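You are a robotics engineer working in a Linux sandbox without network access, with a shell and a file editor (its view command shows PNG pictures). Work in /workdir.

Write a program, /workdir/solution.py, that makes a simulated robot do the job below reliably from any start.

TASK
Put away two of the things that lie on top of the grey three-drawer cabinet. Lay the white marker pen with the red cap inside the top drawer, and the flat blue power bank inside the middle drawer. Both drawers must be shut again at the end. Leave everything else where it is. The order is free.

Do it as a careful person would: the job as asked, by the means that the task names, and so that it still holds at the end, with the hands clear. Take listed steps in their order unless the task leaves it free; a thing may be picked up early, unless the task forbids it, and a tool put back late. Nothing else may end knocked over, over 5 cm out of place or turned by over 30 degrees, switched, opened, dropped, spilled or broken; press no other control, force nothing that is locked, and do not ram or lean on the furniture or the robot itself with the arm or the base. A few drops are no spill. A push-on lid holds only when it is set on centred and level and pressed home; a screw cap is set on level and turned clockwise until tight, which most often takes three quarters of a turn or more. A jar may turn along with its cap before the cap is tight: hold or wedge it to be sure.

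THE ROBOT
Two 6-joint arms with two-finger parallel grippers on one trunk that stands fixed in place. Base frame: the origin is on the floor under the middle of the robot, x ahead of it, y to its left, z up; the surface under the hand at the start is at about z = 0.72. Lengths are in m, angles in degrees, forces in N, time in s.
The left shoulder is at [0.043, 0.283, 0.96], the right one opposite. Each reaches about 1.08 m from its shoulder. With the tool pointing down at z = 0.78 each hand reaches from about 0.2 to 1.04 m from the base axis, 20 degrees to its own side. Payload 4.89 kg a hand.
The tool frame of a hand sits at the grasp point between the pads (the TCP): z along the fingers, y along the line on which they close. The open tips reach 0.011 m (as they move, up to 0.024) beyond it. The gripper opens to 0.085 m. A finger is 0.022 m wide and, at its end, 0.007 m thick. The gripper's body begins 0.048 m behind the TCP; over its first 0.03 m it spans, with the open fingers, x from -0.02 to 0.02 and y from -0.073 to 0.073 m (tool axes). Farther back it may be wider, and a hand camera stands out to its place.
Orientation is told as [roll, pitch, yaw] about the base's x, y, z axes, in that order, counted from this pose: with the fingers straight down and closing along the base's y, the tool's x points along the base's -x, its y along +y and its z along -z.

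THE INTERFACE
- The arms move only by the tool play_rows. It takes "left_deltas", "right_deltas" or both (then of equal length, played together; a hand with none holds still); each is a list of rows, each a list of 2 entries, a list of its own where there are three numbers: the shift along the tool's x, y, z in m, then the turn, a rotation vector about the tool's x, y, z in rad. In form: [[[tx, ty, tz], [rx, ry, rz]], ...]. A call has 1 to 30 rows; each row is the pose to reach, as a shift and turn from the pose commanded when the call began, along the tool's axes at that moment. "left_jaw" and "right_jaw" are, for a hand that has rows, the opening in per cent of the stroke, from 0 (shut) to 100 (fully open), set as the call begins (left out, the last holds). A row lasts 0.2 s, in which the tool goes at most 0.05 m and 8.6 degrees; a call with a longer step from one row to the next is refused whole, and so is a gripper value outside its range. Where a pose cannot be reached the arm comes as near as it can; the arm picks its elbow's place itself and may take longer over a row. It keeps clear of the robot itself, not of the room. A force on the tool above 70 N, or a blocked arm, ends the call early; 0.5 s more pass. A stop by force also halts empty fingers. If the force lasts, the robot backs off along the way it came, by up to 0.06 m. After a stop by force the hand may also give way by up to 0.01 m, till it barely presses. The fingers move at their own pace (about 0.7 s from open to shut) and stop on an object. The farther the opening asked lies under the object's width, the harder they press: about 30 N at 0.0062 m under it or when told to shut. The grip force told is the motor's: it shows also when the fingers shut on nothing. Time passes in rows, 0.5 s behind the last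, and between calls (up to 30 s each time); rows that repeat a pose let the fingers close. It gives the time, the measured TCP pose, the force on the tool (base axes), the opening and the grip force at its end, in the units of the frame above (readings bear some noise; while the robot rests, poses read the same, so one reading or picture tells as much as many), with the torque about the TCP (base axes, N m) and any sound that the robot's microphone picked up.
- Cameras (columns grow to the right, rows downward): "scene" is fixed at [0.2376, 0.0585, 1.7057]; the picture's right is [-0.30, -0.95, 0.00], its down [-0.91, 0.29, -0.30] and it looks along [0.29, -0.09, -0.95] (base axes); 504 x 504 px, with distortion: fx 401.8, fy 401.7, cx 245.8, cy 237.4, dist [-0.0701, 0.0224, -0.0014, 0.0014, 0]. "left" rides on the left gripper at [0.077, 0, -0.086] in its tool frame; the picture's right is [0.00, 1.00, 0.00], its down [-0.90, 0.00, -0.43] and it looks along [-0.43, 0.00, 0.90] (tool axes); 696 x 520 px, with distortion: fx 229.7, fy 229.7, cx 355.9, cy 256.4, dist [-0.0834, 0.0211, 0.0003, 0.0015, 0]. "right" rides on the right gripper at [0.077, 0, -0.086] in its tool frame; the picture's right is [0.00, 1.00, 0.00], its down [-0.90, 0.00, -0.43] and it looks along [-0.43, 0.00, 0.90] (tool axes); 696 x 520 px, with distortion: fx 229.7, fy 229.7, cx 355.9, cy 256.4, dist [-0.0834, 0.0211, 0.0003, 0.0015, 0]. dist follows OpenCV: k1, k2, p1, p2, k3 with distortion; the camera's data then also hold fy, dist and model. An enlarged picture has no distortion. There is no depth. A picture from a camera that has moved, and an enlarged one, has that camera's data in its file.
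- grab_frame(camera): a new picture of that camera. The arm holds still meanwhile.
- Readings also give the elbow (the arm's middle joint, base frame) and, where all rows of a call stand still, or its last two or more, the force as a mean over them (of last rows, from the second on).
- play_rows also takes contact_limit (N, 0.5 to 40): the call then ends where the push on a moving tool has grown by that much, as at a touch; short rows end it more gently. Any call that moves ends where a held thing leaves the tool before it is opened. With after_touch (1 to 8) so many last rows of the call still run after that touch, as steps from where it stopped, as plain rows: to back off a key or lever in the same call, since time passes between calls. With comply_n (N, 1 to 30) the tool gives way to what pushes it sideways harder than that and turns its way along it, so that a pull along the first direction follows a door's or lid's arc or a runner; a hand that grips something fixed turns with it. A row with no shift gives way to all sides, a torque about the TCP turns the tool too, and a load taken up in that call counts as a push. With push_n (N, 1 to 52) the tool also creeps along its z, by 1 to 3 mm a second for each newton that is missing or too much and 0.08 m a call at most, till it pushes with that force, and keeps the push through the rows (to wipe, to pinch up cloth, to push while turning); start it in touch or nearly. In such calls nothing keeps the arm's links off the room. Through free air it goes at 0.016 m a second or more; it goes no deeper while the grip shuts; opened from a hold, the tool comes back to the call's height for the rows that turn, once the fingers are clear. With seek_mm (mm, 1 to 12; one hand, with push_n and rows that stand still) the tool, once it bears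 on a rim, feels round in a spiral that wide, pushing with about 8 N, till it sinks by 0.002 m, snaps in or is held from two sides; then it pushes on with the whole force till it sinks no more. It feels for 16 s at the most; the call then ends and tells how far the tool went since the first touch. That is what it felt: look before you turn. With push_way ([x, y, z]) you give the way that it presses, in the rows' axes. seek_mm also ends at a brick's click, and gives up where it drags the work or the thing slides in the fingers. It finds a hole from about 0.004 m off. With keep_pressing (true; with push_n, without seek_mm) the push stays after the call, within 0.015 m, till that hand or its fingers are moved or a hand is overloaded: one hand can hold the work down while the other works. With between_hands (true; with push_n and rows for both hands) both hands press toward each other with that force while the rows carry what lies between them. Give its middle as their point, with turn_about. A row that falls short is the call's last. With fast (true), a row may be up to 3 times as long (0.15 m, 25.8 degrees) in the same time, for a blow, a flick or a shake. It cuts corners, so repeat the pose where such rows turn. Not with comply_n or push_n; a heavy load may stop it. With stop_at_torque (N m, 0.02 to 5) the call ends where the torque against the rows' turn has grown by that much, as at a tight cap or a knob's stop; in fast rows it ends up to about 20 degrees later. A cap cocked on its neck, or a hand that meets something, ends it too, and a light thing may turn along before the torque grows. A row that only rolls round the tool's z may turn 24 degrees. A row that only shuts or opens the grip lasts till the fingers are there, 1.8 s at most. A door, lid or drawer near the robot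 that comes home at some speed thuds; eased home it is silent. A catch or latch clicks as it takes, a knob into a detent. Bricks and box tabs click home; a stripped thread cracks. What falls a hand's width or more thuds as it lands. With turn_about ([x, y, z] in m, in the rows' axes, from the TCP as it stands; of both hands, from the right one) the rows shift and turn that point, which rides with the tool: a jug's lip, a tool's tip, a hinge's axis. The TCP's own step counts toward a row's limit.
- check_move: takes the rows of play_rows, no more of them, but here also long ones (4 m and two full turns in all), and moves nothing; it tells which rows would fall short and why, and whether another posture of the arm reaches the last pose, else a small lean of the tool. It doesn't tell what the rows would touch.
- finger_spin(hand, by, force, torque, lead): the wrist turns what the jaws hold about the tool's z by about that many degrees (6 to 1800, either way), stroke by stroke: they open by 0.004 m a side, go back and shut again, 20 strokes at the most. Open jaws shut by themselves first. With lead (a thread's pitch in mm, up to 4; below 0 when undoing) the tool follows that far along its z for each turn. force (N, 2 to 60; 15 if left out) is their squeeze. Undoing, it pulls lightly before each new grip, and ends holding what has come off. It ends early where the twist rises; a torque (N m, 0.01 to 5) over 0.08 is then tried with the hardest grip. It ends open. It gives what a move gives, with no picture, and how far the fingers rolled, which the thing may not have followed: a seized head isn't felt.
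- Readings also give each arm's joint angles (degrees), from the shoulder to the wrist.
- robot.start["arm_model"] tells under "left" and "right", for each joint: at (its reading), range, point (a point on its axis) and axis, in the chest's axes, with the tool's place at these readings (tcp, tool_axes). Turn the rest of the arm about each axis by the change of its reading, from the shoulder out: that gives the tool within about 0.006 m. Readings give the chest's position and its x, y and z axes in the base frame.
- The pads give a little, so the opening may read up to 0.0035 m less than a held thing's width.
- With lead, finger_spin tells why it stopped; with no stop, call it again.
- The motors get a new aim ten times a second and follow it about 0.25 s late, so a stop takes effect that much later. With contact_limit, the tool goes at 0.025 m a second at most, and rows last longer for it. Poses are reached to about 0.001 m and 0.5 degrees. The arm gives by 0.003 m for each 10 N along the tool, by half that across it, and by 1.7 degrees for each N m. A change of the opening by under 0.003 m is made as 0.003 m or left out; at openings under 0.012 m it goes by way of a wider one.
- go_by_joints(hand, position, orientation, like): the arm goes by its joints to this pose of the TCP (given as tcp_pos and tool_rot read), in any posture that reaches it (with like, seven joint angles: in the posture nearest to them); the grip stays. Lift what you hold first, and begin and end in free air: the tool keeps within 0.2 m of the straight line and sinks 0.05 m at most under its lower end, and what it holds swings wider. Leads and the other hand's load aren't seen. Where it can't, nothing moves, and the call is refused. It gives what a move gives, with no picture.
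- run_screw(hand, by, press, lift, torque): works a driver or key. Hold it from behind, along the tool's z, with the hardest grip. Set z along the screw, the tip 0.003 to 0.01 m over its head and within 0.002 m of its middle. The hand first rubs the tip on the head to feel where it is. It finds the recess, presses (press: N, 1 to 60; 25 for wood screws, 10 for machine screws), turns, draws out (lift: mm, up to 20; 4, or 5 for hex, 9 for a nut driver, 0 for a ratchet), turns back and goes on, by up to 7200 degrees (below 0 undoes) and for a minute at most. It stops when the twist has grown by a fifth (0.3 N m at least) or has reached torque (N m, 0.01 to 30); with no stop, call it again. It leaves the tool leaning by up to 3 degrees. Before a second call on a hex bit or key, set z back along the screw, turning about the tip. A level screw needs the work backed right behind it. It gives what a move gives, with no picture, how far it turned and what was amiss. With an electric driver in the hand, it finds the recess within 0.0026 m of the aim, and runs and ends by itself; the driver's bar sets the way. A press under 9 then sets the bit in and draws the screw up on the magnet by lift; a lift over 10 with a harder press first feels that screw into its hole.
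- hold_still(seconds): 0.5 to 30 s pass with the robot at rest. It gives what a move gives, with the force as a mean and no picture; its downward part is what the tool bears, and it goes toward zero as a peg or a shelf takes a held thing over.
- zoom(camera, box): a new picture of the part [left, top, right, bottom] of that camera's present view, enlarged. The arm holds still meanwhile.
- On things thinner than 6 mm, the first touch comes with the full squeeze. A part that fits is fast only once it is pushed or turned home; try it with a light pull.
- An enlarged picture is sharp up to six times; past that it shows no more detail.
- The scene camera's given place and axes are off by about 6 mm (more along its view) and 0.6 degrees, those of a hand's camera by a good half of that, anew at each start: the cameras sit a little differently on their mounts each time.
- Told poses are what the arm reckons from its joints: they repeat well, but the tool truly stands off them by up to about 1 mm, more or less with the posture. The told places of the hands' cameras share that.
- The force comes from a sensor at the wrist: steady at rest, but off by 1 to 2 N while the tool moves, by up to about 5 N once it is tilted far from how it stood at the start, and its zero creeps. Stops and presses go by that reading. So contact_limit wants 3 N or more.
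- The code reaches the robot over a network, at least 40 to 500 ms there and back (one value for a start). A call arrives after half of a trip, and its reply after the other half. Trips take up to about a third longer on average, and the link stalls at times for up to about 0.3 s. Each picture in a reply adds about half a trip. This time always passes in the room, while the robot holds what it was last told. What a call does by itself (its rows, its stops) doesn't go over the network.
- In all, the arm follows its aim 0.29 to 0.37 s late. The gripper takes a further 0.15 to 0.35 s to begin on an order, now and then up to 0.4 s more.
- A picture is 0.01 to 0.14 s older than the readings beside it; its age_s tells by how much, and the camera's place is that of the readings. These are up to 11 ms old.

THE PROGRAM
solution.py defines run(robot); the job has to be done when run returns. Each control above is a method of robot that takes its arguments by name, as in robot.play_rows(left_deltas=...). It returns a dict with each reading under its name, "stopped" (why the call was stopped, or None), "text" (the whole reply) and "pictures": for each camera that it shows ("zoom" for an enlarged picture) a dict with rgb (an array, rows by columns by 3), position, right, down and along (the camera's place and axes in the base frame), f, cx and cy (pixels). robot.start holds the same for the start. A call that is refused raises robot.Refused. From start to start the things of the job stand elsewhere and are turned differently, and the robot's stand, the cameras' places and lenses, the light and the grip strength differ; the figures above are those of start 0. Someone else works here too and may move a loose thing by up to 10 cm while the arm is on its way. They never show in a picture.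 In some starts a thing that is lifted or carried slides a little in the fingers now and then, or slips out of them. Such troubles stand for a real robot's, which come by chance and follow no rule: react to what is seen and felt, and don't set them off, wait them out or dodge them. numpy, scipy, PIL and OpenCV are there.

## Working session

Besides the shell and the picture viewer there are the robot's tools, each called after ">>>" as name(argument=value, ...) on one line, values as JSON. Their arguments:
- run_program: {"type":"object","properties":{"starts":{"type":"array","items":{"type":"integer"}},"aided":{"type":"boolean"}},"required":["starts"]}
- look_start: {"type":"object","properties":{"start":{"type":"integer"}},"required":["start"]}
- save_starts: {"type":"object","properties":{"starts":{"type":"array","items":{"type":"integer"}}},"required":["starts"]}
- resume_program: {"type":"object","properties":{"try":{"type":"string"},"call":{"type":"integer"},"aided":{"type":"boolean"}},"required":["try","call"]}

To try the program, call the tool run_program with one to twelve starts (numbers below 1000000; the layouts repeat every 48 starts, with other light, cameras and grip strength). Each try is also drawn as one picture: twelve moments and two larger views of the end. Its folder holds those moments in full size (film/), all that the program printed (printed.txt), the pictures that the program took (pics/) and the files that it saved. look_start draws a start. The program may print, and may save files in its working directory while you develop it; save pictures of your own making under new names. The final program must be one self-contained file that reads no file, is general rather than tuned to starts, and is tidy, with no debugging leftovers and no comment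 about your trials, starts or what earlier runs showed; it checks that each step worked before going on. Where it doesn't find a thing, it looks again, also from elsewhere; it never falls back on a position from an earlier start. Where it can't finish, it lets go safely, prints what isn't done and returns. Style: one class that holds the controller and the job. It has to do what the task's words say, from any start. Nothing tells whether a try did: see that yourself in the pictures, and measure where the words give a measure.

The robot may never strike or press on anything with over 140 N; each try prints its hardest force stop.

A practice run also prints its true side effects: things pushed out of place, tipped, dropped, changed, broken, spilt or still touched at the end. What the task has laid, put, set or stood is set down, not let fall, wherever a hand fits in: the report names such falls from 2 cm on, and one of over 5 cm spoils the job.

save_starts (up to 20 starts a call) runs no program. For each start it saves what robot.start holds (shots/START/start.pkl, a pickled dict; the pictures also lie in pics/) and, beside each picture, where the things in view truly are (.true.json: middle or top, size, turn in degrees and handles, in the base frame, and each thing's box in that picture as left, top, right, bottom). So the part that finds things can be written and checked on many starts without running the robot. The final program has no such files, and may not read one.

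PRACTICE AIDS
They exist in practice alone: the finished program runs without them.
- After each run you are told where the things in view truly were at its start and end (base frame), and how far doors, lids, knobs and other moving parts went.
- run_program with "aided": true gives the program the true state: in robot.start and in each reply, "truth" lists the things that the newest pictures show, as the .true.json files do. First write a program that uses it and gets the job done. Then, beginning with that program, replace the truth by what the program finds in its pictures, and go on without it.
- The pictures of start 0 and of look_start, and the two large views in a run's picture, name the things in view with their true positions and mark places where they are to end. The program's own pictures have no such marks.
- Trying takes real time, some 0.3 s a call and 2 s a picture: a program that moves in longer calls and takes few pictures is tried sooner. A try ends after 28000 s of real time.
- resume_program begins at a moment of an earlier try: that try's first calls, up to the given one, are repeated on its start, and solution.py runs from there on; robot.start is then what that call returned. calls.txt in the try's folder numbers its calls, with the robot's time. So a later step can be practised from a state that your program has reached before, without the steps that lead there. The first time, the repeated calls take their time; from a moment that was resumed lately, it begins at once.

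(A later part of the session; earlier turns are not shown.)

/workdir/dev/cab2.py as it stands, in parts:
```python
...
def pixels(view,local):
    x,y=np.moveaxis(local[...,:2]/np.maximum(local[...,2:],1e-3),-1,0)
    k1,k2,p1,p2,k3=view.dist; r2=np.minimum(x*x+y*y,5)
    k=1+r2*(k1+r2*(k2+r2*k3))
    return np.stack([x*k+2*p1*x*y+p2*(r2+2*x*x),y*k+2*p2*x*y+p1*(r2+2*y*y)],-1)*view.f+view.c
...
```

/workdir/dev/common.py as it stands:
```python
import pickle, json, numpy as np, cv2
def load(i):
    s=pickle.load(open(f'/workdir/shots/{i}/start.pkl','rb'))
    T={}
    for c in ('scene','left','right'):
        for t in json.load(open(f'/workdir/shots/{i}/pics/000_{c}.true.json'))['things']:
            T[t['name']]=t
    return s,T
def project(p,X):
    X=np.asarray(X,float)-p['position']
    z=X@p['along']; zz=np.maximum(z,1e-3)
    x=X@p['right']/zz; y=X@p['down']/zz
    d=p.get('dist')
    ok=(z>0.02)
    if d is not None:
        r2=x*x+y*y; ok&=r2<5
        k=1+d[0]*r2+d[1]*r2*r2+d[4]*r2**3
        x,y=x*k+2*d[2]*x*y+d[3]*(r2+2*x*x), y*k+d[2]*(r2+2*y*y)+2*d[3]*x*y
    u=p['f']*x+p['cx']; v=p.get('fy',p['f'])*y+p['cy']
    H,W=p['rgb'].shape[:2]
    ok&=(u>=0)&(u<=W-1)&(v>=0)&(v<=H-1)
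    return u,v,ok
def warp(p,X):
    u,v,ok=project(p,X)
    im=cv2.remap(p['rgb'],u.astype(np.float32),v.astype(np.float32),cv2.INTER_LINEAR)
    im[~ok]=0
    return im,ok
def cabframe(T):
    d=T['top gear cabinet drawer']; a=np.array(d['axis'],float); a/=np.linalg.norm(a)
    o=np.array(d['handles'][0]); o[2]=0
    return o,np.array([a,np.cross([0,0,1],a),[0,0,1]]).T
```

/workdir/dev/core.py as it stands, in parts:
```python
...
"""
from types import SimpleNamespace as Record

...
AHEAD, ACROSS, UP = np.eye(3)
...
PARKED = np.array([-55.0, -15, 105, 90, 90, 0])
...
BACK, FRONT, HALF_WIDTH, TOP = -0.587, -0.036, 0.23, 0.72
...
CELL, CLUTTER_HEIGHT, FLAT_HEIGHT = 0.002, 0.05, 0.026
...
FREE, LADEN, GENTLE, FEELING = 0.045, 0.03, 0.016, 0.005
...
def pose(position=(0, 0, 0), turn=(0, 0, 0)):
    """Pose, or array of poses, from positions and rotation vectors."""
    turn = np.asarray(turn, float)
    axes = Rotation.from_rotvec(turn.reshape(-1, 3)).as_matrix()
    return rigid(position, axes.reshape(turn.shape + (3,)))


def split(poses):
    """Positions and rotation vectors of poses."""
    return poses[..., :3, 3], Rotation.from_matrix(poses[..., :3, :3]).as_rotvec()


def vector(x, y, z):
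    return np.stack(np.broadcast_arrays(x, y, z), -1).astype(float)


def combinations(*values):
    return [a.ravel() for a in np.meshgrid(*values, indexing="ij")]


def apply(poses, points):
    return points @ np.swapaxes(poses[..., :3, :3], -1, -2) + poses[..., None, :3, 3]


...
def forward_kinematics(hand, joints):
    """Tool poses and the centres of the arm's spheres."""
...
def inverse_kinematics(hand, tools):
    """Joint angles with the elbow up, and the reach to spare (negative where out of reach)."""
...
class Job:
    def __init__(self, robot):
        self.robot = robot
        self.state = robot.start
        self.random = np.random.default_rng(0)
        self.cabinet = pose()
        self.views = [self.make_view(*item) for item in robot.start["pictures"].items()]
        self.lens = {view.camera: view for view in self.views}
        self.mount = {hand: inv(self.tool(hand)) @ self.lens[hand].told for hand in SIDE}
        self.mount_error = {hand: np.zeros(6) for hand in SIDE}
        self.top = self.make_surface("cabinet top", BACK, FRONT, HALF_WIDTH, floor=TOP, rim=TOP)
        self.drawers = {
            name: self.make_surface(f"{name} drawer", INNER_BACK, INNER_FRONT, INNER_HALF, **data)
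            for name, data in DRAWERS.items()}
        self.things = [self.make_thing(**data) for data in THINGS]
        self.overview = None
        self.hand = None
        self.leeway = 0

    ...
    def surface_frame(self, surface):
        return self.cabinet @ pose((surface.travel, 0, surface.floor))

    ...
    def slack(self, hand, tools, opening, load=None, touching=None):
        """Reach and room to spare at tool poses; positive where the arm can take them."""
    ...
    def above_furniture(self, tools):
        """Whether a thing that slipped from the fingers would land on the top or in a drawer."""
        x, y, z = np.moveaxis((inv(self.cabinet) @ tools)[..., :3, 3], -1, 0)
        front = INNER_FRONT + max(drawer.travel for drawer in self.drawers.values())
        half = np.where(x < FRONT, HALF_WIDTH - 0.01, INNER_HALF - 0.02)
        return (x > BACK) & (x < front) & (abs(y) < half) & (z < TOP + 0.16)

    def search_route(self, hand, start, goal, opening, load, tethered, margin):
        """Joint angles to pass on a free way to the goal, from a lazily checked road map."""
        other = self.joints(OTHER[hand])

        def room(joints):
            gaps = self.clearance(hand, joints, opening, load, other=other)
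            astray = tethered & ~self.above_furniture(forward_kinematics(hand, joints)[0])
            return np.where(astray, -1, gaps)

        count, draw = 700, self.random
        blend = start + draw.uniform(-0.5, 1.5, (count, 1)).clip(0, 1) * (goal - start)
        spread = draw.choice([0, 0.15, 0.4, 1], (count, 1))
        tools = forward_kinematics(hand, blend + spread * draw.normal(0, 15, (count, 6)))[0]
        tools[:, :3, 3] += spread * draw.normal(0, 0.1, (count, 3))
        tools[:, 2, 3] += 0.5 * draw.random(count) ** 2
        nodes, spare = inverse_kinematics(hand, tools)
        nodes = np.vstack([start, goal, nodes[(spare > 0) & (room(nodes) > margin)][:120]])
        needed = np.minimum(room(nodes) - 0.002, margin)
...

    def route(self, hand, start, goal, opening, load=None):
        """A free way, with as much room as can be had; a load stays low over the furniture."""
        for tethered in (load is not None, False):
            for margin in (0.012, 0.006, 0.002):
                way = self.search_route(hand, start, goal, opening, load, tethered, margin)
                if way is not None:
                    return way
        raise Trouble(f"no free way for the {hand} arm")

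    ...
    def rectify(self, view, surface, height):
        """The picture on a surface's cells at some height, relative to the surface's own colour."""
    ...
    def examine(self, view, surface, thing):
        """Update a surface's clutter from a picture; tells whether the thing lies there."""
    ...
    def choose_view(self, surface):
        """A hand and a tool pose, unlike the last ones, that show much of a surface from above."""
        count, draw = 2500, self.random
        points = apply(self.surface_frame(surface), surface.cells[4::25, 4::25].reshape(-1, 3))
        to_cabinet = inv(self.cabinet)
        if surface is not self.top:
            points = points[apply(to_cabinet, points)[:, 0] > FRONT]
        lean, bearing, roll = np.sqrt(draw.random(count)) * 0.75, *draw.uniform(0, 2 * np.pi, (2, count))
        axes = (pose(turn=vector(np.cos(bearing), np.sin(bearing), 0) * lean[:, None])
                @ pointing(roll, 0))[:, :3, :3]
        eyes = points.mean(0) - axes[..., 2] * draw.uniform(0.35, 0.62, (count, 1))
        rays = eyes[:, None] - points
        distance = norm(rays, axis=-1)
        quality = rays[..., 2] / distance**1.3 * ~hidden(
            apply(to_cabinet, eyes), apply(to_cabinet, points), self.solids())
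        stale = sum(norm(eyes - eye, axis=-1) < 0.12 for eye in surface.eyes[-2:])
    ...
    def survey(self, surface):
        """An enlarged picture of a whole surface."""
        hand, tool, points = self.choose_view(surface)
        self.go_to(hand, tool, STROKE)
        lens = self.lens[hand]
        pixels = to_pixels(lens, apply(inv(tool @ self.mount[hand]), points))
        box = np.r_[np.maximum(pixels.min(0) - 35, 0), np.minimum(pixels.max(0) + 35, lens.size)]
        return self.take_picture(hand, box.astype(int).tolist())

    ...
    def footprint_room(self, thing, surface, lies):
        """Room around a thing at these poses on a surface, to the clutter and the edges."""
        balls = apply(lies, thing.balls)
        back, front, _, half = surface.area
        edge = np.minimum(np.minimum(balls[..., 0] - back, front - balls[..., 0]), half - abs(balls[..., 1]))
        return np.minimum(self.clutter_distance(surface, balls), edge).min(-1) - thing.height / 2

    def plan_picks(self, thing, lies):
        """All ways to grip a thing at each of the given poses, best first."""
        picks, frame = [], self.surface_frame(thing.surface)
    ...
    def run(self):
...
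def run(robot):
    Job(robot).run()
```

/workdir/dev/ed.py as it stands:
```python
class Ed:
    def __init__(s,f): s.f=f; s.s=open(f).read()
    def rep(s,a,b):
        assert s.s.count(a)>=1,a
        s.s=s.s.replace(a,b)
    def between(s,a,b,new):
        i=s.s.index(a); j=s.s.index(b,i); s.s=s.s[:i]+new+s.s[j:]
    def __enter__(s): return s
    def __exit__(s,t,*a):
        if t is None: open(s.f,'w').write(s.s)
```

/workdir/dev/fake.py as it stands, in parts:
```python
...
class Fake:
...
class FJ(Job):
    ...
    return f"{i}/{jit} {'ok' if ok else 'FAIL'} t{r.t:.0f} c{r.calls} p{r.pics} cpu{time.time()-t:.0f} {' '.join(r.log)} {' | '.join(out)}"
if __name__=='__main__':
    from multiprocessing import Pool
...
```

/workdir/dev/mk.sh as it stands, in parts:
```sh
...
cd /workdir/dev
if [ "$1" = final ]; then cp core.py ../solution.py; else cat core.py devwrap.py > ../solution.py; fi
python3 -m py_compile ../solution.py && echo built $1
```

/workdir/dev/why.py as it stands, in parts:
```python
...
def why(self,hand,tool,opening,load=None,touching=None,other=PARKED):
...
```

View /workdir/runs/006_start2/film.png

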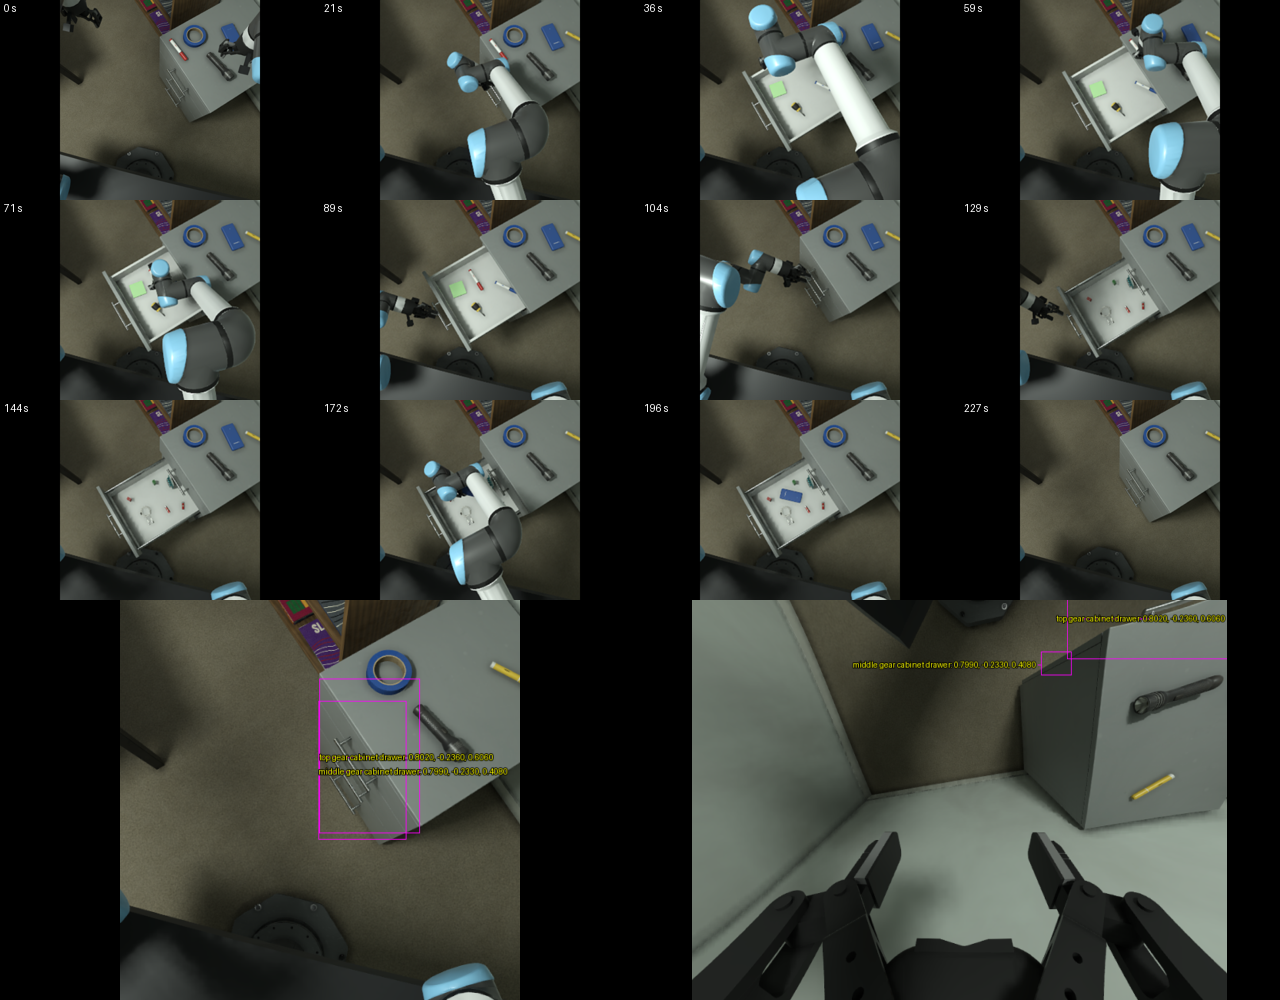

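```bash
cd /workdir/runs; for k in 0 2 9; do echo == $k; cut -c1-230 006_start$k/printed.txt | head -42; done
```

```text
== 0
[0s #0] fit 0.44 cab [0.635 0.008] 134.68 ('err', array([ 3.04, -5.07]), np.float64(-0.32)) {'left': array([  5.5,   1.1,   2.6,  -3.7, -14. ,  -1.5]), 'right': array([-0.6, -1.4,  2.8,  2. ,  5.1,  5. ])}
[10s #3] fit 0.72 cab [0.637 0.003] 134.98 ('err', array([-1.069, -2.703]), np.float64(-0.02)) {'left': array([  5.5,  -0. ,   2. , -11.8, -14.8,  -8. ]), 'right': array([-0.3, -1.1,  2.1,  1.7,  0.7,  0.8])}
[10s #3] examine[0] cabinet top marker True at [-0.348  0.053] 92 err [3.6 0.3] -0.8
[10s #3] drawer top drawer left bar 0.000->0.340 [ 0.007 -0.007  0.628] z [-0.612  0.643 -0.461]
   #7 t24 l n8 {'contact_limit': 8} p[0.636 0.014 0.628] F[ 1.2 -0.2  3.2] w0.0364 g0  
   #8 t26 l n1 {'left_jaw': 0.0} p[0.636 0.013 0.628] F[-1.3  1.5  3.2] w0.0116 g30  
   #10 t33 l n23 {'comply_n': 12} p[0.394 0.255 0.628] F[ -3.1 -11.2   2.7] w0.0116 g30  
   #11 t35 l n1 {'left_jaw': 42.352941176470594} p[0.394 0.255 0.628] F[ 1.3 -0.7  2.7] w0.0364 g0  
[37s #12]   travel 0.3417
[42s #15] examine[1] top drawer marker False 
[42s #15] plan marker right tilt 0 shift 0.0 open 0.040 score 11,40 place [-0.264  0.005  0.027] cpu 1.0
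[54s #18] examine[2] cabinet top marker True at [-0.348  0.051] 92 err [ 5.5 -0.1] -1.0
[54s #18] plan marker right tilt 0 shift 0.0 open 0.040 score 12,41 place [-0.264 -0.005  0.027] cpu 1.0
[54s #18] TRANSFER pick [ 0.847 -0.279  0.747] place [0.585 0.062 0.611]
   #21 t62 r n8 {'contact_limit': 6} p[ 0.847 -0.279  0.747] F[ 0.3 -0.2  0.4] w0.0400 g0  
   #22 t63 r n1 {'right_jaw': 0.0} p[ 0.847 -0.279  0.747] F[-0.1  0.   0.6] w0.0164 g30  
   #27 t76 r n12 {'contact_limit': 4} p[0.585 0.062 0.611] F[ 0.2 -0.1  0.4] w0.0164 g30 stopped in row 12 (right hand): the force on the tool changed by as much as was asked; the commanded pose now  
   #28 t78 r n1 {'right_jaw': 40.0} p[0.585 0.062 0.611] F[ 0.7 -0.4  0.4] w0.0344 g0  
[83s #31] examine[3] top drawer marker True at [-0.264 -0.   ] 106 err [ 0.9 -0.5] -0.6
[83s #31] drawer top drawer left bar 0.342->0.000 [ 0.007 -0.007  0.628] z [-0.612  0.643 -0.461]
   #36 t100 l n8 {'contact_limit': 8} p[0.395 0.255 0.628] F[ 1.  -0.3  2.9] w0.0360 g0  
   #37 t101 l n1 {'left_jaw': 0.0} p[0.395 0.255 0.628] F[-0.1  0.6  3. ] w0.0116 g30  
   #38 t106 l n23 {'comply_n': 12} p[0.627 0.023 0.628] F[-1.4 -2.5  3.2] w0.0116 g29  
   #39 t108 l n8 {'contact_limit': 12} p[0.637 0.013 0.628] F[-1.9 -1.2  3.1] w0.0116 g30 stopped in row 7 (left hand): the force on the tool changed by as much as was asked; the commanded pose now li ['heard: click']
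   #40 t110 l n1 {'left_jaw': 42.352941176470594} p[0.638 0.014 0.629] F[ 0.9 -0.5  2.9] w0.0364 g0  
[112s #41]   travel 0.0000
[112s #41] examine[4] cabinet top power bank True at [-0.375 -0.158] 3 err [0.8 3.3] -0.2
[112s #41] drawer middle drawer left bar 0.000->0.425 [ 0.005 -0.027  0.448] z [-0.439  0.643 -0.628]
   #45 t120 l n9 {'contact_limit': 8} p[0.651 0.025 0.448] F[ 1.  -0.1  2.7] w0.0364 g0  
   #46 t122 l n1 {'left_jaw': 0.0} p[0.651 0.026 0.448] F[-0.6  2.   2.6] w0.0116 g30  
   #48 t130 l n29 {'comply_n': 12} p[0.349 0.328 0.448] F[ 0.7 -6.6  2.1] w0.0116 g30  
   #49 t132 l n1 {'left_jaw': 42.352941176470594} p[0.348 0.328 0.448] F[ 1.4 -0.3  2.4] w0.0364 g0  
[133s #50]   travel 0.4277
[139s #53] examine[5] middle drawer power bank False 
[139s #53] plan slide right [-0.03  0.    0.  ] tilt 30 cpu 0.6
[154s #57] examine[6] cabinet top power bank True at [-0.374 -0.156] -176 err [ 0.4 -0.7] -0.5
[154s #57] plan slide right [-0.015 -0.026  0.   ] tilt 30 cpu 0.6
[154s #57] SLIDE [ 1.008 -0.151  0.763]
   #60 t162 r n10 {'contact_limit': 5} p[ 1.009 -0.151  0.763] F[0.1 0.1 0.2] w0.0000 g24 stopped in row 9 (right hand): the force on the tool changed by as much as was asked; the commanded pose now l 
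   #61 t163 r n3 {'push_n': 8} p[ 1.009 -0.151  0.762] F[-1.9 -0.8  9. ] w0.0000 g21  
   #62 t165 r n6 {'push_n': 8} p[ 0.994 -0.175  0.762] F[1.7 2.  6.7] w0.0000 g20  
[168s #65] examine[7] cabinet top power bank True at [-0.382 -0.127] 3 err [-0.5  1.3] -0.2
== 2
[0s #0] fit 0.16 cab [ 0.636 -0.07 ] 135.02 ('err', array([-1.531, -0.753]), np.float64(0.02)) {'left': array([-1.6, -3.4,  2.1, -3.8, -2.7,  2.9]), 'right': array([ 0.2, -1.2,  8.4,  5.2,  3.3, -4.6])}
[9s #3] fit 0.69 cab [ 0.635 -0.069] 135.34 ('err', array([-0.23 , -0.879]), np.float64(0.34)) {'left': array([-1.6, -3.6,  2.1, -5.6, -6.8, -2.5]), 'right': array([-0.6, -1.2,  8.4,  4.6,  8.9, -7.4])}
[9s #3] examine[0] cabinet top marker True at [-0.075 -0.119] 95 err [4.2 2.5] -1.6
[9s #3] drawer top drawer right bar 0.000->0.340 [ 0.006 -0.006  0.631] z [-0.497  0.5   -0.709]
   #7 t21 r n8 {'contact_limit': 8} p[ 0.634 -0.061  0.631] F[-0.7  0.4 -0.6] w0.0369 g0  
   #8 t22 r n1 {'right_jaw': 0.0} p[ 0.634 -0.06   0.631] F[-2.1  2.3 -1. ] w0.0115 g20  
   #10 t29 r n23 {'comply_n': 12} p[0.39  0.183 0.631] F[ 5.1 -1.1 -1.6] w0.0115 g20  
   #11 t31 r n1 {'right_jaw': 42.352941176470594} p[0.39  0.183 0.631] F[-0.3  0.1 -1.4] w0.0363 g0  
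[33s #12]   travel 0.3443
[36s #14] examine[1] top drawer marker False 
[36s #14] no plan
Looking again: no way to grip the marker.
[45s #17] examine[2] cabinet top marker True at [-0.076 -0.118] 96 err [2.6 1.7] -2.3
[45s #17] plan marker right tilt 0 shift 0.04 open 0.049 score -6,23 place [-0.264  0.005  0.027] cpu 0.7
[50s #19] examine[3] cabinet top marker True at [-0.077 -0.115] 93 err [-0.   0.9] 0.2
[50s #19] plan marker right tilt 0 shift 0.04 open 0.040 score 8,37 place [-0.264 -0.035  0.027] cpu 1.0
[50s #19] TRANSFER pick [ 0.744 -0.071  0.747] place [0.602 0.013 0.611]
   #22 t58 r n9 {'contact_limit': 6} p[ 0.743 -0.07   0.747] F[0.2 0.2 0.5] w0.0400 g0  
   #23 t59 r n1 {'right_jaw': 0.0} p[ 0.743 -0.07   0.747] F[0.5 0.5 0.4] w0.0201 g19  
   #28 t71 r n12 {'contact_limit': 4} p[0.603 0.013 0.611] F[0.4 0.2 1.2] w0.0201 g20 stopped in row 12 (right hand): the force on the tool changed by as much as was asked; the commanded pose now  
   #29 t72 r n1 {'right_jaw': 40.0} p[0.602 0.013 0.611] F[-0.3  0.4  0.1] w0.0341 g0  
[78s #32] examine[4] top drawer marker True at [-0.264 -0.078] 91 err [3.9 0.1] -1.4
[78s #32] drawer top drawer left bar 0.344->0.000 [ 0.007 -0.007  0.628] z [-0.612  0.643 -0.461]
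   #36 t92 l n9 {'contact_limit': 8} p[0.39  0.183 0.628] F[-1.9  2.4  0. ] w0.0363 g0  
   #37 t93 l n1 {'left_jaw': 0.0} p[0.39  0.183 0.628] F[-2.3  2.2  0.1] w0.0115 g20  
   #38 t98 l n23 {'comply_n': 12} p[ 0.624 -0.05   0.627] F[-6.9 -1.6  0.6] w0.0115 g20  
   #39 t100 l n8 {'contact_limit': 12} p[ 0.634 -0.061  0.627] F[-2.7  3.4 -0.2] w0.0115 g20 stopped in row 7 (left hand): the force on the tool changed by as much as was asked; the commanded pose now li ['heard: click']
   #40 t102 l n1 {'left_jaw': 42.352941176470594} p[ 0.634 -0.061  0.627] F[-1.8  2.   0.1] w0.0363 g0  
[104s #41]   travel 0.0000
[104s #41] examine[5] cabinet top power bank True at [-0.351 -0.032] 80 err [3.1 1.9] -0.1
[104s #41] drawer middle drawer left bar 0.000->0.425 [ 0.005 -0.027  0.448] z [-0.439  0.643 -0.628]
   #45 t113 l n8 {'contact_limit': 8} p[ 0.65  -0.046  0.447] F[-1.3  1.9  0.3] w0.0363 g0  
   #46 t114 l n1 {'left_jaw': 0.0} p[ 0.65  -0.046  0.447] F[-0.4  1.7  1.4] w0.0115 g20  
   #48 t123 l n28 {'comply_n': 12} p[0.348 0.256 0.448] F[3.9 1.7 0.6] w0.0115 g20  
   #49 t125 l n1 {'left_jaw': 42.352941176470594} p[0.348 0.256 0.448] F[-1.2  1.6  0.5] w0.0363 g0  
[127s #50]   travel 0.4272
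[136s #54] examine[6] middle drawer power bank False 
[136s #54] plan power bank right tilt -30 shift 0 open 0.085 score 3,19 place [-0.292 -0.057  0.022] cpu 0.4
[150s #58] examine[7] cabinet top power bank True at [-0.352 -0.03 ] -101 err [-1.2 -0.8] 0.2
[150s #58] plan power bank right tilt -30 shift 0 open 0.085 score 6,22 place [-0.292 -0.057  0.022] cpu 0.4
[150s #58] TRANSFER pick [ 0.903 -0.296  0.742] place [0.579 0.067 0.387]
   #61 t158 r n8 {'contact_limit': 6} p[ 0.903 -0.296  0.742] F[-0.1  0.2  1.4] w0.0849 g0  
== 9
[0s #0] fit 0.25 cab [0.675 0.037] 134.84 ('err', array([-3.958, -3.713]), np.float64(-0.16)) {'left': array([ 4.2,  1.1,  1. , -5.8, -2.4, -2.1]), 'right': array([ 0.3, -3.9,  1.2,  4.4,  4.8,  2.7])}
[9s #3] fit 0.56 cab [0.676 0.037] 135.1 ('err', array([-4.293, -3.786]), np.float64(0.1)) {'left': array([ 2.8,  0.9,  1.2, -9.4,  6.7, -7.5]), 'right': array([-0.2, -3.6,  2. ,  1.1,  6.3, -5.9])}
[9s #3] examine[0] cabinet top marker True at [-0.227  0.089] -96 err [-4.3  4.3] 1.3
[9s #3] drawer top drawer left bar 0.000->0.340 [ 0.007 -0.006  0.63 ] z [-0.633  0.5   -0.591]
   #7 t24 l n9 {'contact_limit': 8} p[0.675 0.046 0.63 ] F[ 0.5  0.6 -0.3] w0.0365 g0  
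   #8 t26 l n1 {'left_jaw': 0.0} p[0.673 0.048 0.627] F[-1.9  5.1  0.1] w0.0115 g25  
   #10 t33 l n23 {'comply_n': 12} p[0.43  0.29  0.628] F[  3.7  -3.  -10. ] w0.0115 g25  
   #11 t34 l n1 {'left_jaw': 42.352941176470594} p[0.43  0.29  0.628] F[ 0.8 -0.1 -0.3] w0.0365 g0  
[36s #12]   travel 0.3429
[42s #15] examine[1] top drawer marker False 
[42s #15] plan marker right tilt 0 shift -0.04 open 0.040 score 3,32 place [-0.274  0.114  0.027] cpu 1.0
[53s #18] examine[2] cabinet top marker True at [-0.219  0.091] -96 err [-2.3 -2.9] 1.2
[53s #18] plan marker right tilt 0 shift -0.02 open 0.040 score 4,33 place [-0.264 -0.045  0.027] cpu 1.0
[53s #18] TRANSFER pick [ 0.751 -0.195  0.747] place [0.652 0.124 0.611]
   #21 t60 r n9 {'contact_limit': 6} p[ 0.752 -0.195  0.747] F[ 0.  -0.2  0.8] w0.0400 g0  
   #22 t62 r n1 {'right_jaw': 0.0} p[ 0.752 -0.195  0.747] F[ 0.1 -0.4  0.7] w0.0163 g25  
   #27 t75 r n12 {'contact_limit': 4} p[0.652 0.125 0.61 ] F[0.1 0.3 0.8] w0.0163 g25 stopped in row 12 (right hand): the force on the tool changed by as much as was asked; the commanded pose now  
   #28 t76 r n1 {'right_jaw': 40.0} p[0.651 0.124 0.61 ] F[0.3 0.5 0.1] w0.0346 g0  
[81s #31] examine[3] top drawer marker True at [-0.261 -0.067] -90 err [-4.5 -4.3] 0.3
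[81s #31] drawer top drawer left bar 0.343->0.000 [ 0.007 -0.006  0.63 ] z [-0.633  0.5   -0.591]
   #36 t97 l n8 {'contact_limit': 8} p[0.431 0.288 0.63 ] F[ 0.7  0.7 -0.5] w0.0368 g0  
   #37 t99 l n1 {'left_jaw': 0.0} p[0.431 0.288 0.628] F[-0.5  3.7 -3.3] w0.0115 g25  
   #38 t104 l n23 {'comply_n': 12} p[0.665 0.055 0.628] F[-1.8 -4.8 -2.5] w0.0115 g25  
   #39 t106 l n7 {'contact_limit': 12} p[0.672 0.047 0.628] F[-1.9  4.2 -0.4] w0.0115 g25 stopped in row 6 (left hand): the force on the tool changed by as much as was asked; the commanded pose now li ['heard: click']
   #40 t108 l n1 {'left_jaw': 42.352941176470594} p[0.672 0.047 0.628] F[ 1.   0.3 -0.5] w0.0365 g0  
[110s #41]   travel 0.0000
[110s #41] examine[4] cabinet top power bank True at [-0.326 -0.131] -96 err [-2.9  5.4] -0.1
[110s #41] drawer middle drawer left bar 0.000->0.425 [ 0.007 -0.007  0.446] z [-0.612  0.643 -0.461]
   #45 t118 l n8 {'contact_limit': 8} p[0.676 0.047 0.447] F[ 0.8  0.2 -0.1] w0.0365 g0  
   #46 t119 l n1 {'left_jaw': 0.0} p[0.674 0.048 0.444] F[-1.3  4.8 -0.4] w0.0115 g25  
   #48 t127 l n29 {'comply_n': 12} p[0.373 0.349 0.445] F[-1.4 -7.1 -7.3] w0.0115 g24  
   #49 t129 l n1 {'left_jaw': 42.352941176470594} p[0.373 0.349 0.445] F[ 0.6  0.2 -0.5] w0.0365 g0  
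[130s #50]   travel 0.4255
[138s #53] examine[5] middle drawer power bank False 
[138s #53] plan power bank right tilt 20 shift 0 open 0.085 score -5,0 place [-0.332 -0.004  0.022] cpu 0.2
[154s #58] examine[6] cabinet top power bank True at [-0.32  -0.132] 84 err [3.6 0.4] -0.1
[154s #58] plan power bank right tilt 20 shift 0 open 0.085 score -4,2 place [-0.332 -0.004  0.022] cpu 0.2
[154s #58] TRANSFER pick [ 0.994 -0.097  0.742] place [0.612 0.105 0.387]
   #61 t163 r n8 {'contact_limit': 6} p[ 0.994 -0.097  0.742] F[ 0.9  0.  -0.5] w0.0851 g0  
   #62 t165 r n1 {'right_jaw': 0.0} p[ 0.994 -0.097  0.743] F[ 0.6 -0.4  0.4] w0.0678 g25  
   #67 t181 r n11 {'contact_limit': 4} p[0.612 0.105 0.388] F[ 1.3  1.1 -2. ] w0.0678 g25 stopped in row 11 (right hand): the force on the tool changed by as much as was asked; the commanded pose now  
   #68 t182 r n1 {'right_jaw': 98.82352941176471} p[0.612 0.105 0.388] F[0.9 0.9 0.5] w0.0848 g0  
```

```bash
cd /workdir/dev && cat > ev.py <<'E'
import sys,pickle,glob,json
from core import *
import core
from common import load
np.set_printoptions(precision=3,suppress=True,linewidth=200)
class R0:
    start=load(0)[0]
def setup(f,J=Job):
    d=pickle.load(open(f,'rb')); j=J(R0); j.cabinet=d['cabinet']; j.mount_error=d['mount_error']; j.mount=d['mount']; j.state=d['state']
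    for n,t in d['travel'].items(): j.drawers[n].travel=t
    v=Record(**d['view']); v.colour=v.colour.astype(np.float32)
    s={x.name:x for x in (j.top,*j.drawers.values())}[d['surface']]; th={t.name:t for t in j.things}[d['thing']]
    return j,v,s,th,d
def tile(f,sc=1.5):
    j,v,s,th,d=setup(f)
    col,seen=j.rectify(v,s,.004); ok=j.examine(v,s,th)
    im=(np.exp(col)*140).clip(0,255).astype(np.uint8); im[~seen]//=3
    im=cv2.resize(im,None,fx=sc,fy=sc,interpolation=cv2.INTER_LINEAR)
    def cont(m,c):
        m=cv2.resize(m.astype(np.uint8),im.shape[1::-1],interpolation=cv2.INTER_NEAREST)
        cv2.drawContours(im,cv2.findContours(m,cv2.RETR_LIST,cv2.CHAIN_APPROX_NONE)[0],-1,c,1)
    for (fld,h),c in zip(s.layers[::-1],[(255,255,0),(255,0,255),(0,255,255)]): cont((fld<0)&seen,c)
    if ok:
        c=apply(th.lie,np.array([(-1,-1,0),(1,-1,0),(1,1,0),(-1,1,0)])*(th.length/2,th.width/2,0))
        cv2.polylines(im,[(((c[:,:2]-s.cells[0,0,:2])/CELL+.5)[:,::-1]*sc*16).astype(np.int32)],True,(0,255,0),1,cv2.LINE_AA,4)
    out=np.zeros((int(276*sc)+2,int(230*sc)+2,3),np.uint8); out[:im.shape[0],:im.shape[1]]=im
    cv2.putText(out,f.split('/')[-2][-9:]+f[-7:-4]+' '+th.name[:3],(2,12),0,.45,(255,255,255),1)
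    return out
def montage(ts,cols,fn='m.png'):
    while len(ts)%cols: ts.append(ts[0]*0)
    cv2.imwrite(fn,np.vstack([np.hstack(ts[i:i+cols]) for i in range(0,len(ts),cols)])[...,::-1])
if __name__=='__main__':
    montage([tile(f,float(sys.argv[2])) for f in sys.argv[3:]],int(sys.argv[1]))
E
python3 ev.py 5 1.4 ../runs/006_start2/e0[012368].pkl ../runs/006_start2/e07.pkl ../runs/006_start9/e0[012567].pkl ../runs/006_start0/e0[56].pkl
```

```text
(no output)
```

View /workdir/dev/m.png

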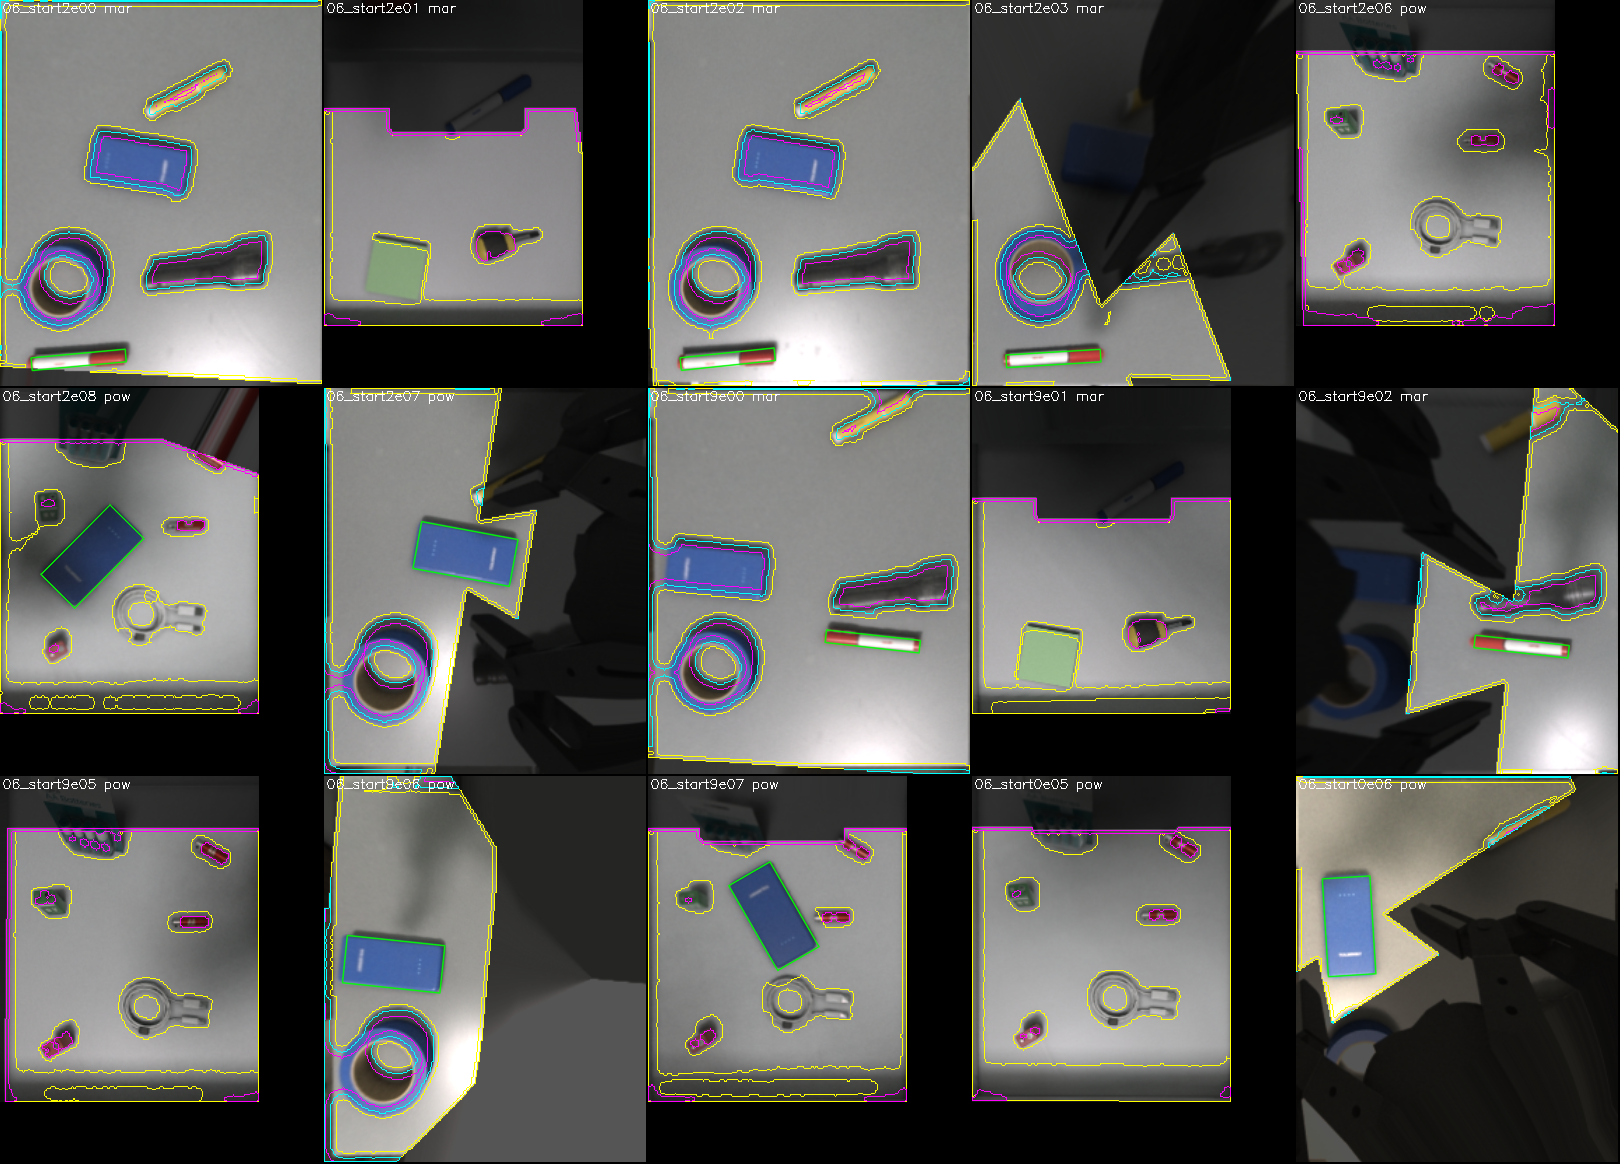

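```bash
cd /workdir/dev && export OMP_NUM_THREADS=1 OPENBLAS_NUM_THREADS=1 && cat why.py && cat > r14.py <<'E'
from fake import *
from why import why
class J(FJ):
    def route(s,hand,a,b,op,load=None):
        if load is not None and op>.05:
            pickle.dump((s.cabinet,s.drawers['middle'].travel,hand,a,b,op,load),open('r14.pkl','wb')); raise SystemExit
        return super().route(hand,a,b,op,load)
import pickle
try: J(Fake(14)).run()
except SystemExit: pass
cab,tr,hand,a,b,op,ld=pickle.load(open('r14.pkl','rb'))
j=FJ(Fake(14)); j.cabinet=cab; j.drawers['middle'].travel=tr
print(cab[:3,3],tr,hand,a,b)
Ta,Tb=forward_kinematics(hand,a)[0],forward_kinematics(hand,b)[0]
for T in (Ta,Tb): print((inv(cab)@T)[:3])
for z in np.arange(0,.4,.03):
    T=pose(UP*z)@Tb; print(z,inverse_kinematics(hand,T)[0].round(),j.slack(hand,T[None],op,ld),j.above_furniture(T)); why(j,hand,T,op,ld,None)
E
python3 r14.py
```

```text
from fake import *
def why(self,hand,tool,opening,load=None,touching=None,other=PARKED):
    joints,sp=inverse_kinematics(hand,tool)
    tools, links = forward_kinematics(hand, joints); body,pads=gripper_spheres(opening)
    spheres = np.concatenate([body, pads] + ([] if load is None else [load]))
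    c=np.concatenate([links, apply(tools, spheres[:, :3])], -2); nl=len(LINKS)
    names=[f'L{i}' for i in range(nl)]+[f'B{i}' for i in range(len(body))]+[f'P{i}' for i in range(len(pads))]+['load']*40
    radii = np.r_[LINKS[:, 5] + ARM_MARGIN, spheres[:, 3] + HAND_MARGIN]; out=[(sp,'ik')]
    def add(d,n,lo=0,hi=None):
        g=(d-radii)[lo:hi]; out.append((g.min(),f'{n}/{names[g.argmin()+lo]}'))
    for k,b in enumerate(self.solids()): add(box_distance(apply(inv(self.cabinet),c),[b]),f'box{k}',0,nl+len(body) if touching else None)
    if touching: add(self.clutter_distance(touching, apply(inv(self.surface_frame(touching)), c)),'clutter')
    add(box_distance(c,TRUNK),'trunk')
    add(sphere_distance(c,links[:INNER_LINKS],LINKS[:INNER_LINKS,5]+ARM_MARGIN),'self',nl)
    idle = "left" if hand == "right" else "right"; it,il=forward_kinematics(idle,other)
    add(sphere_distance(c,np.vstack([il, SHOULDER[idle], apply(it, UP * [[-0.09], [-0.02]])]),np.r_[LINKS[:, 5], 0.09, 0.11, 0.08]),'idle')
    return f'{joints.round()} '+' '.join(f'{n}:{g*1e3:.0f}' for g,n in sorted(out)[:4])
if __name__=='__main__':
    r=Fake(45); j=FJ(r); j.cabinet=r.cab; d=j.drawers['middle']; th=j.things[1]
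    tools,w,a=j.drawer_holds(d)
    for h in SIDE:
        s=np.minimum(j.slack(h,tools,.04,touching=d),j.slack(h,tools@pose(UP*-.07),.04))
        for k in np.argsort(-s)[:4]: print(h,k,s[k],why(j,h,tools[k],.04,None,d),'|',why(j,h,tools[k]@pose(UP*-.07),.04))
    for i in (45,1):
      r=Fake(i); j=FJ(r); j.cabinet=r.cab; d=j.drawers['middle']; th=j.things[1]
      d.travel=r.travel['middle']=.42
      v=j.survey(d); j.examine(v,d,th)
      for h in SIDE:
        for t in (-30,-20,0,20):
          for yaw in (0,np.pi):
            g=j.grip_on(th,t,0); print(i,h,t,round(yaw),why(j,h,j.surface_frame(d)@pose((-.268,-.095,0),UP*yaw)@g,.084,j.load_spheres(th,g),d))
[0.597 0.1   0.   ] 0.3477272727272729 left [  3.9    69.99   26.33  105.599  86.254 158.204] [  7.289  58.701 124.955 191.597  83.903 142.713]
[[-0.885  0.438 -0.156 -0.377]
 [ 0.432  0.899  0.076 -0.108]
 [ 0.174  0.    -0.985  0.84 ]]
[[-0.696  0.707 -0.123  0.091]
 [ 0.696  0.707  0.123 -0.102]
 [ 0.174 -0.    -0.985  0.565]]
0.0 [  7.  59. 125. 192.  84. 143.] [0.036] True
0.03 [  7.  54. 127. 189.  84. 143.] [0.03] True
0.06 [  7.  49. 129. 185.  84. 143.] [0.011] True
0.09 [  7.  43. 130. 181.  84. 143.] [0.014] True
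0.12 [  7.  38. 131. 177.  84. 143.] [0.037] True
0.15 [  7.  33. 131. 172.  84. 143.] [0.053] True
0.18 [  7.  28. 131. 167.  84. 143.] [0.053] True
0.21 [  7.  23. 131. 162.  84. 143.] [0.053] True
0.24 [  7.  18. 130. 156.  84. 143.] [0.056] True
0.27 [  7.  14. 129. 151.  84. 143.] [0.069] True
0.3 [  7.  10. 128. 145.  84. 143.] [0.073] True
0.32999999999999996 [  7.   6. 126. 140.  84. 143.] [0.079] False
0.36 [  7.   3. 124. 135.  84. 143.] [0.085] False
0.39 [  7.   1. 121. 130.  84. 143.] [0.088] False
```

```bash
cd /workdir/dev && export OMP_NUM_THREADS=1 OPENBLAS_NUM_THREADS=1 && cat > r14b.py <<'E'
from fake import *
from why import why
import pickle
cab,tr,hand,a,b,op,ld=pickle.load(open('r14.pkl','rb'))
j=FJ(Fake(14)); j.cabinet=cab; j.drawers['middle'].travel=tr
j.state=dict(j.state); j.state['right_joint angles']=np.insert(PARKED,2,0)
Ta,Tb=forward_kinematics(hand,a)[0],forward_kinematics(hand,b)[0]
print(why(j,hand,Ta,op,ld)); print(why(j,hand,Tb,op,ld))
for z in np.arange(0,.2,.03): print(why(j,hand,pose(UP*z)@Tb,op,ld))
for teth in (True,False):
  for m in (.012,.006,.002):
    t=time.time(); w=j.search_route(hand,a,b,op,ld,teth,m); print(teth,m,None if w is None else len(w),time.time()-t)
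E
python3 r14b.py
```

```text
[  4.  70.  26. 106.  86. 158.] ik:17 box3/L16:79 trunk/L0:87 box0/load:96
[  7.  59. 125. 192.  84. 143.] box5/B2:36 box11/load:50 box0/load:53 ik:81
[  7.  59. 125. 192.  84. 143.] box5/B2:36 box11/load:50 box0/load:53 ik:81
[  7.  54. 127. 189.  84. 143.] box5/load:30 box0/load:53 ik:75 box11/load:79
[  7.  49. 129. 185.  84. 143.] box5/load:11 box0/load:53 ik:70 trunk/L0:103
[  7.  43. 130. 181.  84. 143.] box5/load:14 box0/load:53 ik:66 self/B1:104
[  7.  38. 131. 177.  84. 143.] box5/load:37 box0/load:53 ik:64 self/B1:104
[  7.  33. 131. 172.  84. 143.] box0/load:53 ik:62 box5/load:65 self/B1:104
[  7.  28. 131. 167.  84. 143.] box0/load:54 ik:62 box5/load:94 self/B1:104
True 0.012 None 3.8979530334472656
True 0.006 None 3.52954363822937
True 0.002 None 3.730238914489746
False 0.012 None 3.62022066116333
False 0.006 None 3.4797677993774414
False 0.002 None 3.6678266525268555
```

```bash
cd /workdir/dev && export OMP_NUM_THREADS=1 OPENBLAS_NUM_THREADS=1 && python3 - <<'E'
from ed import Ed
with Ed('core.py') as e:
    e.between('        count, draw = 700, self.random','    def route(self','''        @cache
        def free(a, b):
            steps = 3 + int(abs(nodes[a] - nodes[b]) @ (1, 1, 1, 1, 0.3, 0.3))
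            return room(np.linspace(nodes[a], nodes[b], steps)).min() >= min(needed[a], needed[b])

        count, draw = 700, self.random
        blend = start + draw.uniform(-0.3, 1.3, (count, 1)).clip(0, 1) * (goal - start)
        spread = draw.choice([0, 0.15, 0.4, 1], (count, 1))
        tools = forward_kinematics(hand, blend + spread * draw.normal(0, 15, (count, 6)))[0]
        tools[:, :3, 3] += spread * draw.normal(0, 0.1, (count, 3))
        tools[:, 2, 3] += 0.5 * draw.random(count) ** 2
        nodes, spare = inverse_kinematics(hand, tools)
        nodes = np.vstack([start, goal, nodes[(spare > 0) & (room(nodes) > margin)][:200]])
        needed = np.minimum(room(nodes) - 0.002, margin)
        if needed.min() < -0.5:
            return None
        places = forward_kinematics(hand, nodes)[0][:, :3, 3]
        cost = 2 + cdist(nodes, nodes) / 15 + cdist(places, places) / FREE
        far = cost.argsort(1).argsort(1) > 20
        cost[far & far.T] = np.inf
        way, blocked = [0, 1], not free(0, 1)
        while blocked:
            previous = dijkstra(cost, indices=1, return_predecessors=True)[1]
            if previous[0] < 0:
                return None
            way = [0]
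            while way[-1] != 1:
                way.append(previous[way[-1]])
            blocked = [(a, b) for a, b in zip(way, way[1:]) if not free(a, b)]
            for a, b in blocked:
                cost[a, b] = cost[b, a] = np.inf
        short = [0]
        while short[-1] != 1:
            short.append(next(b for b in way[::-1] if free(short[-1], b)))
        return nodes[short]

''')
    e.rep('from types import SimpleNamespace','from functools import cache\nfrom types import SimpleNamespace')
    e.rep('''        points = apply(self.surface_frame(surface), surface.cells[4::25, 4::25].reshape(-1, 3))
        to_cabinet = inv(self.cabinet)
        if surface is not self.top:
            points = points[apply(to_cabinet, points)[:, 0] > FRONT]
''','''        back, front, _, half = surface.area
        if surface is not self.top:
            back = min(FRONT + 0.01 - surface.travel, front)
        grid = vector(*combinations(np.linspace(back, front, 10), np.linspace(-half, half, 10)), 0)
        points, to_cabinet = apply(self.surface_frame(surface), grid), inv(self.cabinet)
''')
    e.rep('''        box = np.r_[np.maximum(pixels.min(0) - 35, 0), np.minimum(pixels.max(0) + 35, lens.size)]''','''        box = np.r_[np.maximum(pixels.min(0) - 28, 0), np.minimum(pixels.max(0) + 28, lens.size)]''')
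with Ed('devwrap.py') as e:
    e.rep("np.set_printoptions(","import builtins\nLOG = open('log.txt', 'w')\ndef print(*a):\n    builtins.print(*a, file=LOG, flush=True)\n    if not str(a[0]).startswith(('[', '   #')): builtins.print(*a)\nnp.set_printoptions(")
E
python3 --version; python3 r14b.py | tail -6; timeout 500 python3 fake.py 0 14 25 16 26 33 45
```

```text
Python 3.13.15
True 0.012 6 0.2365128993988037
True 0.006 4 0.17212796211242676
True 0.002 4 0.1576862335205078
False 0.012 6 0.21203923225402832
False 0.006 4 0.17878127098083496
False 0.002 5 0.15173792839050293
14/0 ok t274 c116 p9 cpu10 l:bar 0.17 l:pan 0.34 l:mar t-40 s0.02 o0.04 [6,33] @-0.26,0.03 l:pan 0.06 l:bar 0.00 l:bar 0.15 l:pan 0.35 l:SLIDE 0.03 tilt30 l:pow t-10 s0 o0.09 [11,28] @-0.26,-0.10 l:pan 0.10 l:bar 0.00 
25/0 ok t256 c106 p7 cpu8 l:bar 0.17 l:pan 0.34 l:mar t-30 s0.0 o0.09 [1,29] @-0.26,-0.03 l:pan 0.06 l:bar 0.00 l:bar 0.15 l:pan 0.35 r:pow t-20 s0 o0.09 [10,29] @-0.28,-0.09 r:pan 0.10 r:bar 0.00 
16/0 ok t334 c128 p9 cpu11 r:bar 0.23 r:pan 0.34 l:mar t-40 s0.0 o0.05 [5,32] @-0.26,0.02 l:pan 0.08 l:bar 0.00 r:bar 0.21 r:pan 0.41 l:SLIDE 0.19 tilt48 l:pow t-10 s0 o0.09 [11,29] @-0.26,-0.09 r:pan 0.14 r:bar 0.00 
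26/0 ok t307 c121 p9 cpu11 l:bar 0.21 l:pan 0.34 l:mar t30 s-0.04 o0.04 [-0,27] @-0.27,0.03 l:pan 0.08 l:bar 0.00 r:bar 0.21 r:pan 0.41 l:SLIDE 0.06 tilt40 l:pow t-10 s0 o0.09 [11,30] @-0.27,-0.10 l:pan 0.10 l:bar 0.00 
33/0 ok t265 c114 p9 cpu10 l:bar 0.17 l:pan 0.34 l:mar t-30 s0.0 o0.05 [7,34] @-0.26,0.02 l:pan 0.08 l:bar 0.00 l:bar 0.15 l:pan 0.35 l:SLIDE 0.06 tilt30 l:pow t10 s0 o0.09 [10,24] @-0.27,-0.09 l:pan 0.10 l:bar 0.00 
45/0 ok t182 c71 p7 cpu9 r:bar 0.34 r:mar t0 s0.0 o0.04 [12,40] @-0.26,-0.01 r:bar 0.00 r:bar 0.43 r:pow t-30 s0 o0.09 [9,20] @-0.29,-0.08 r:bar 0.00 
```

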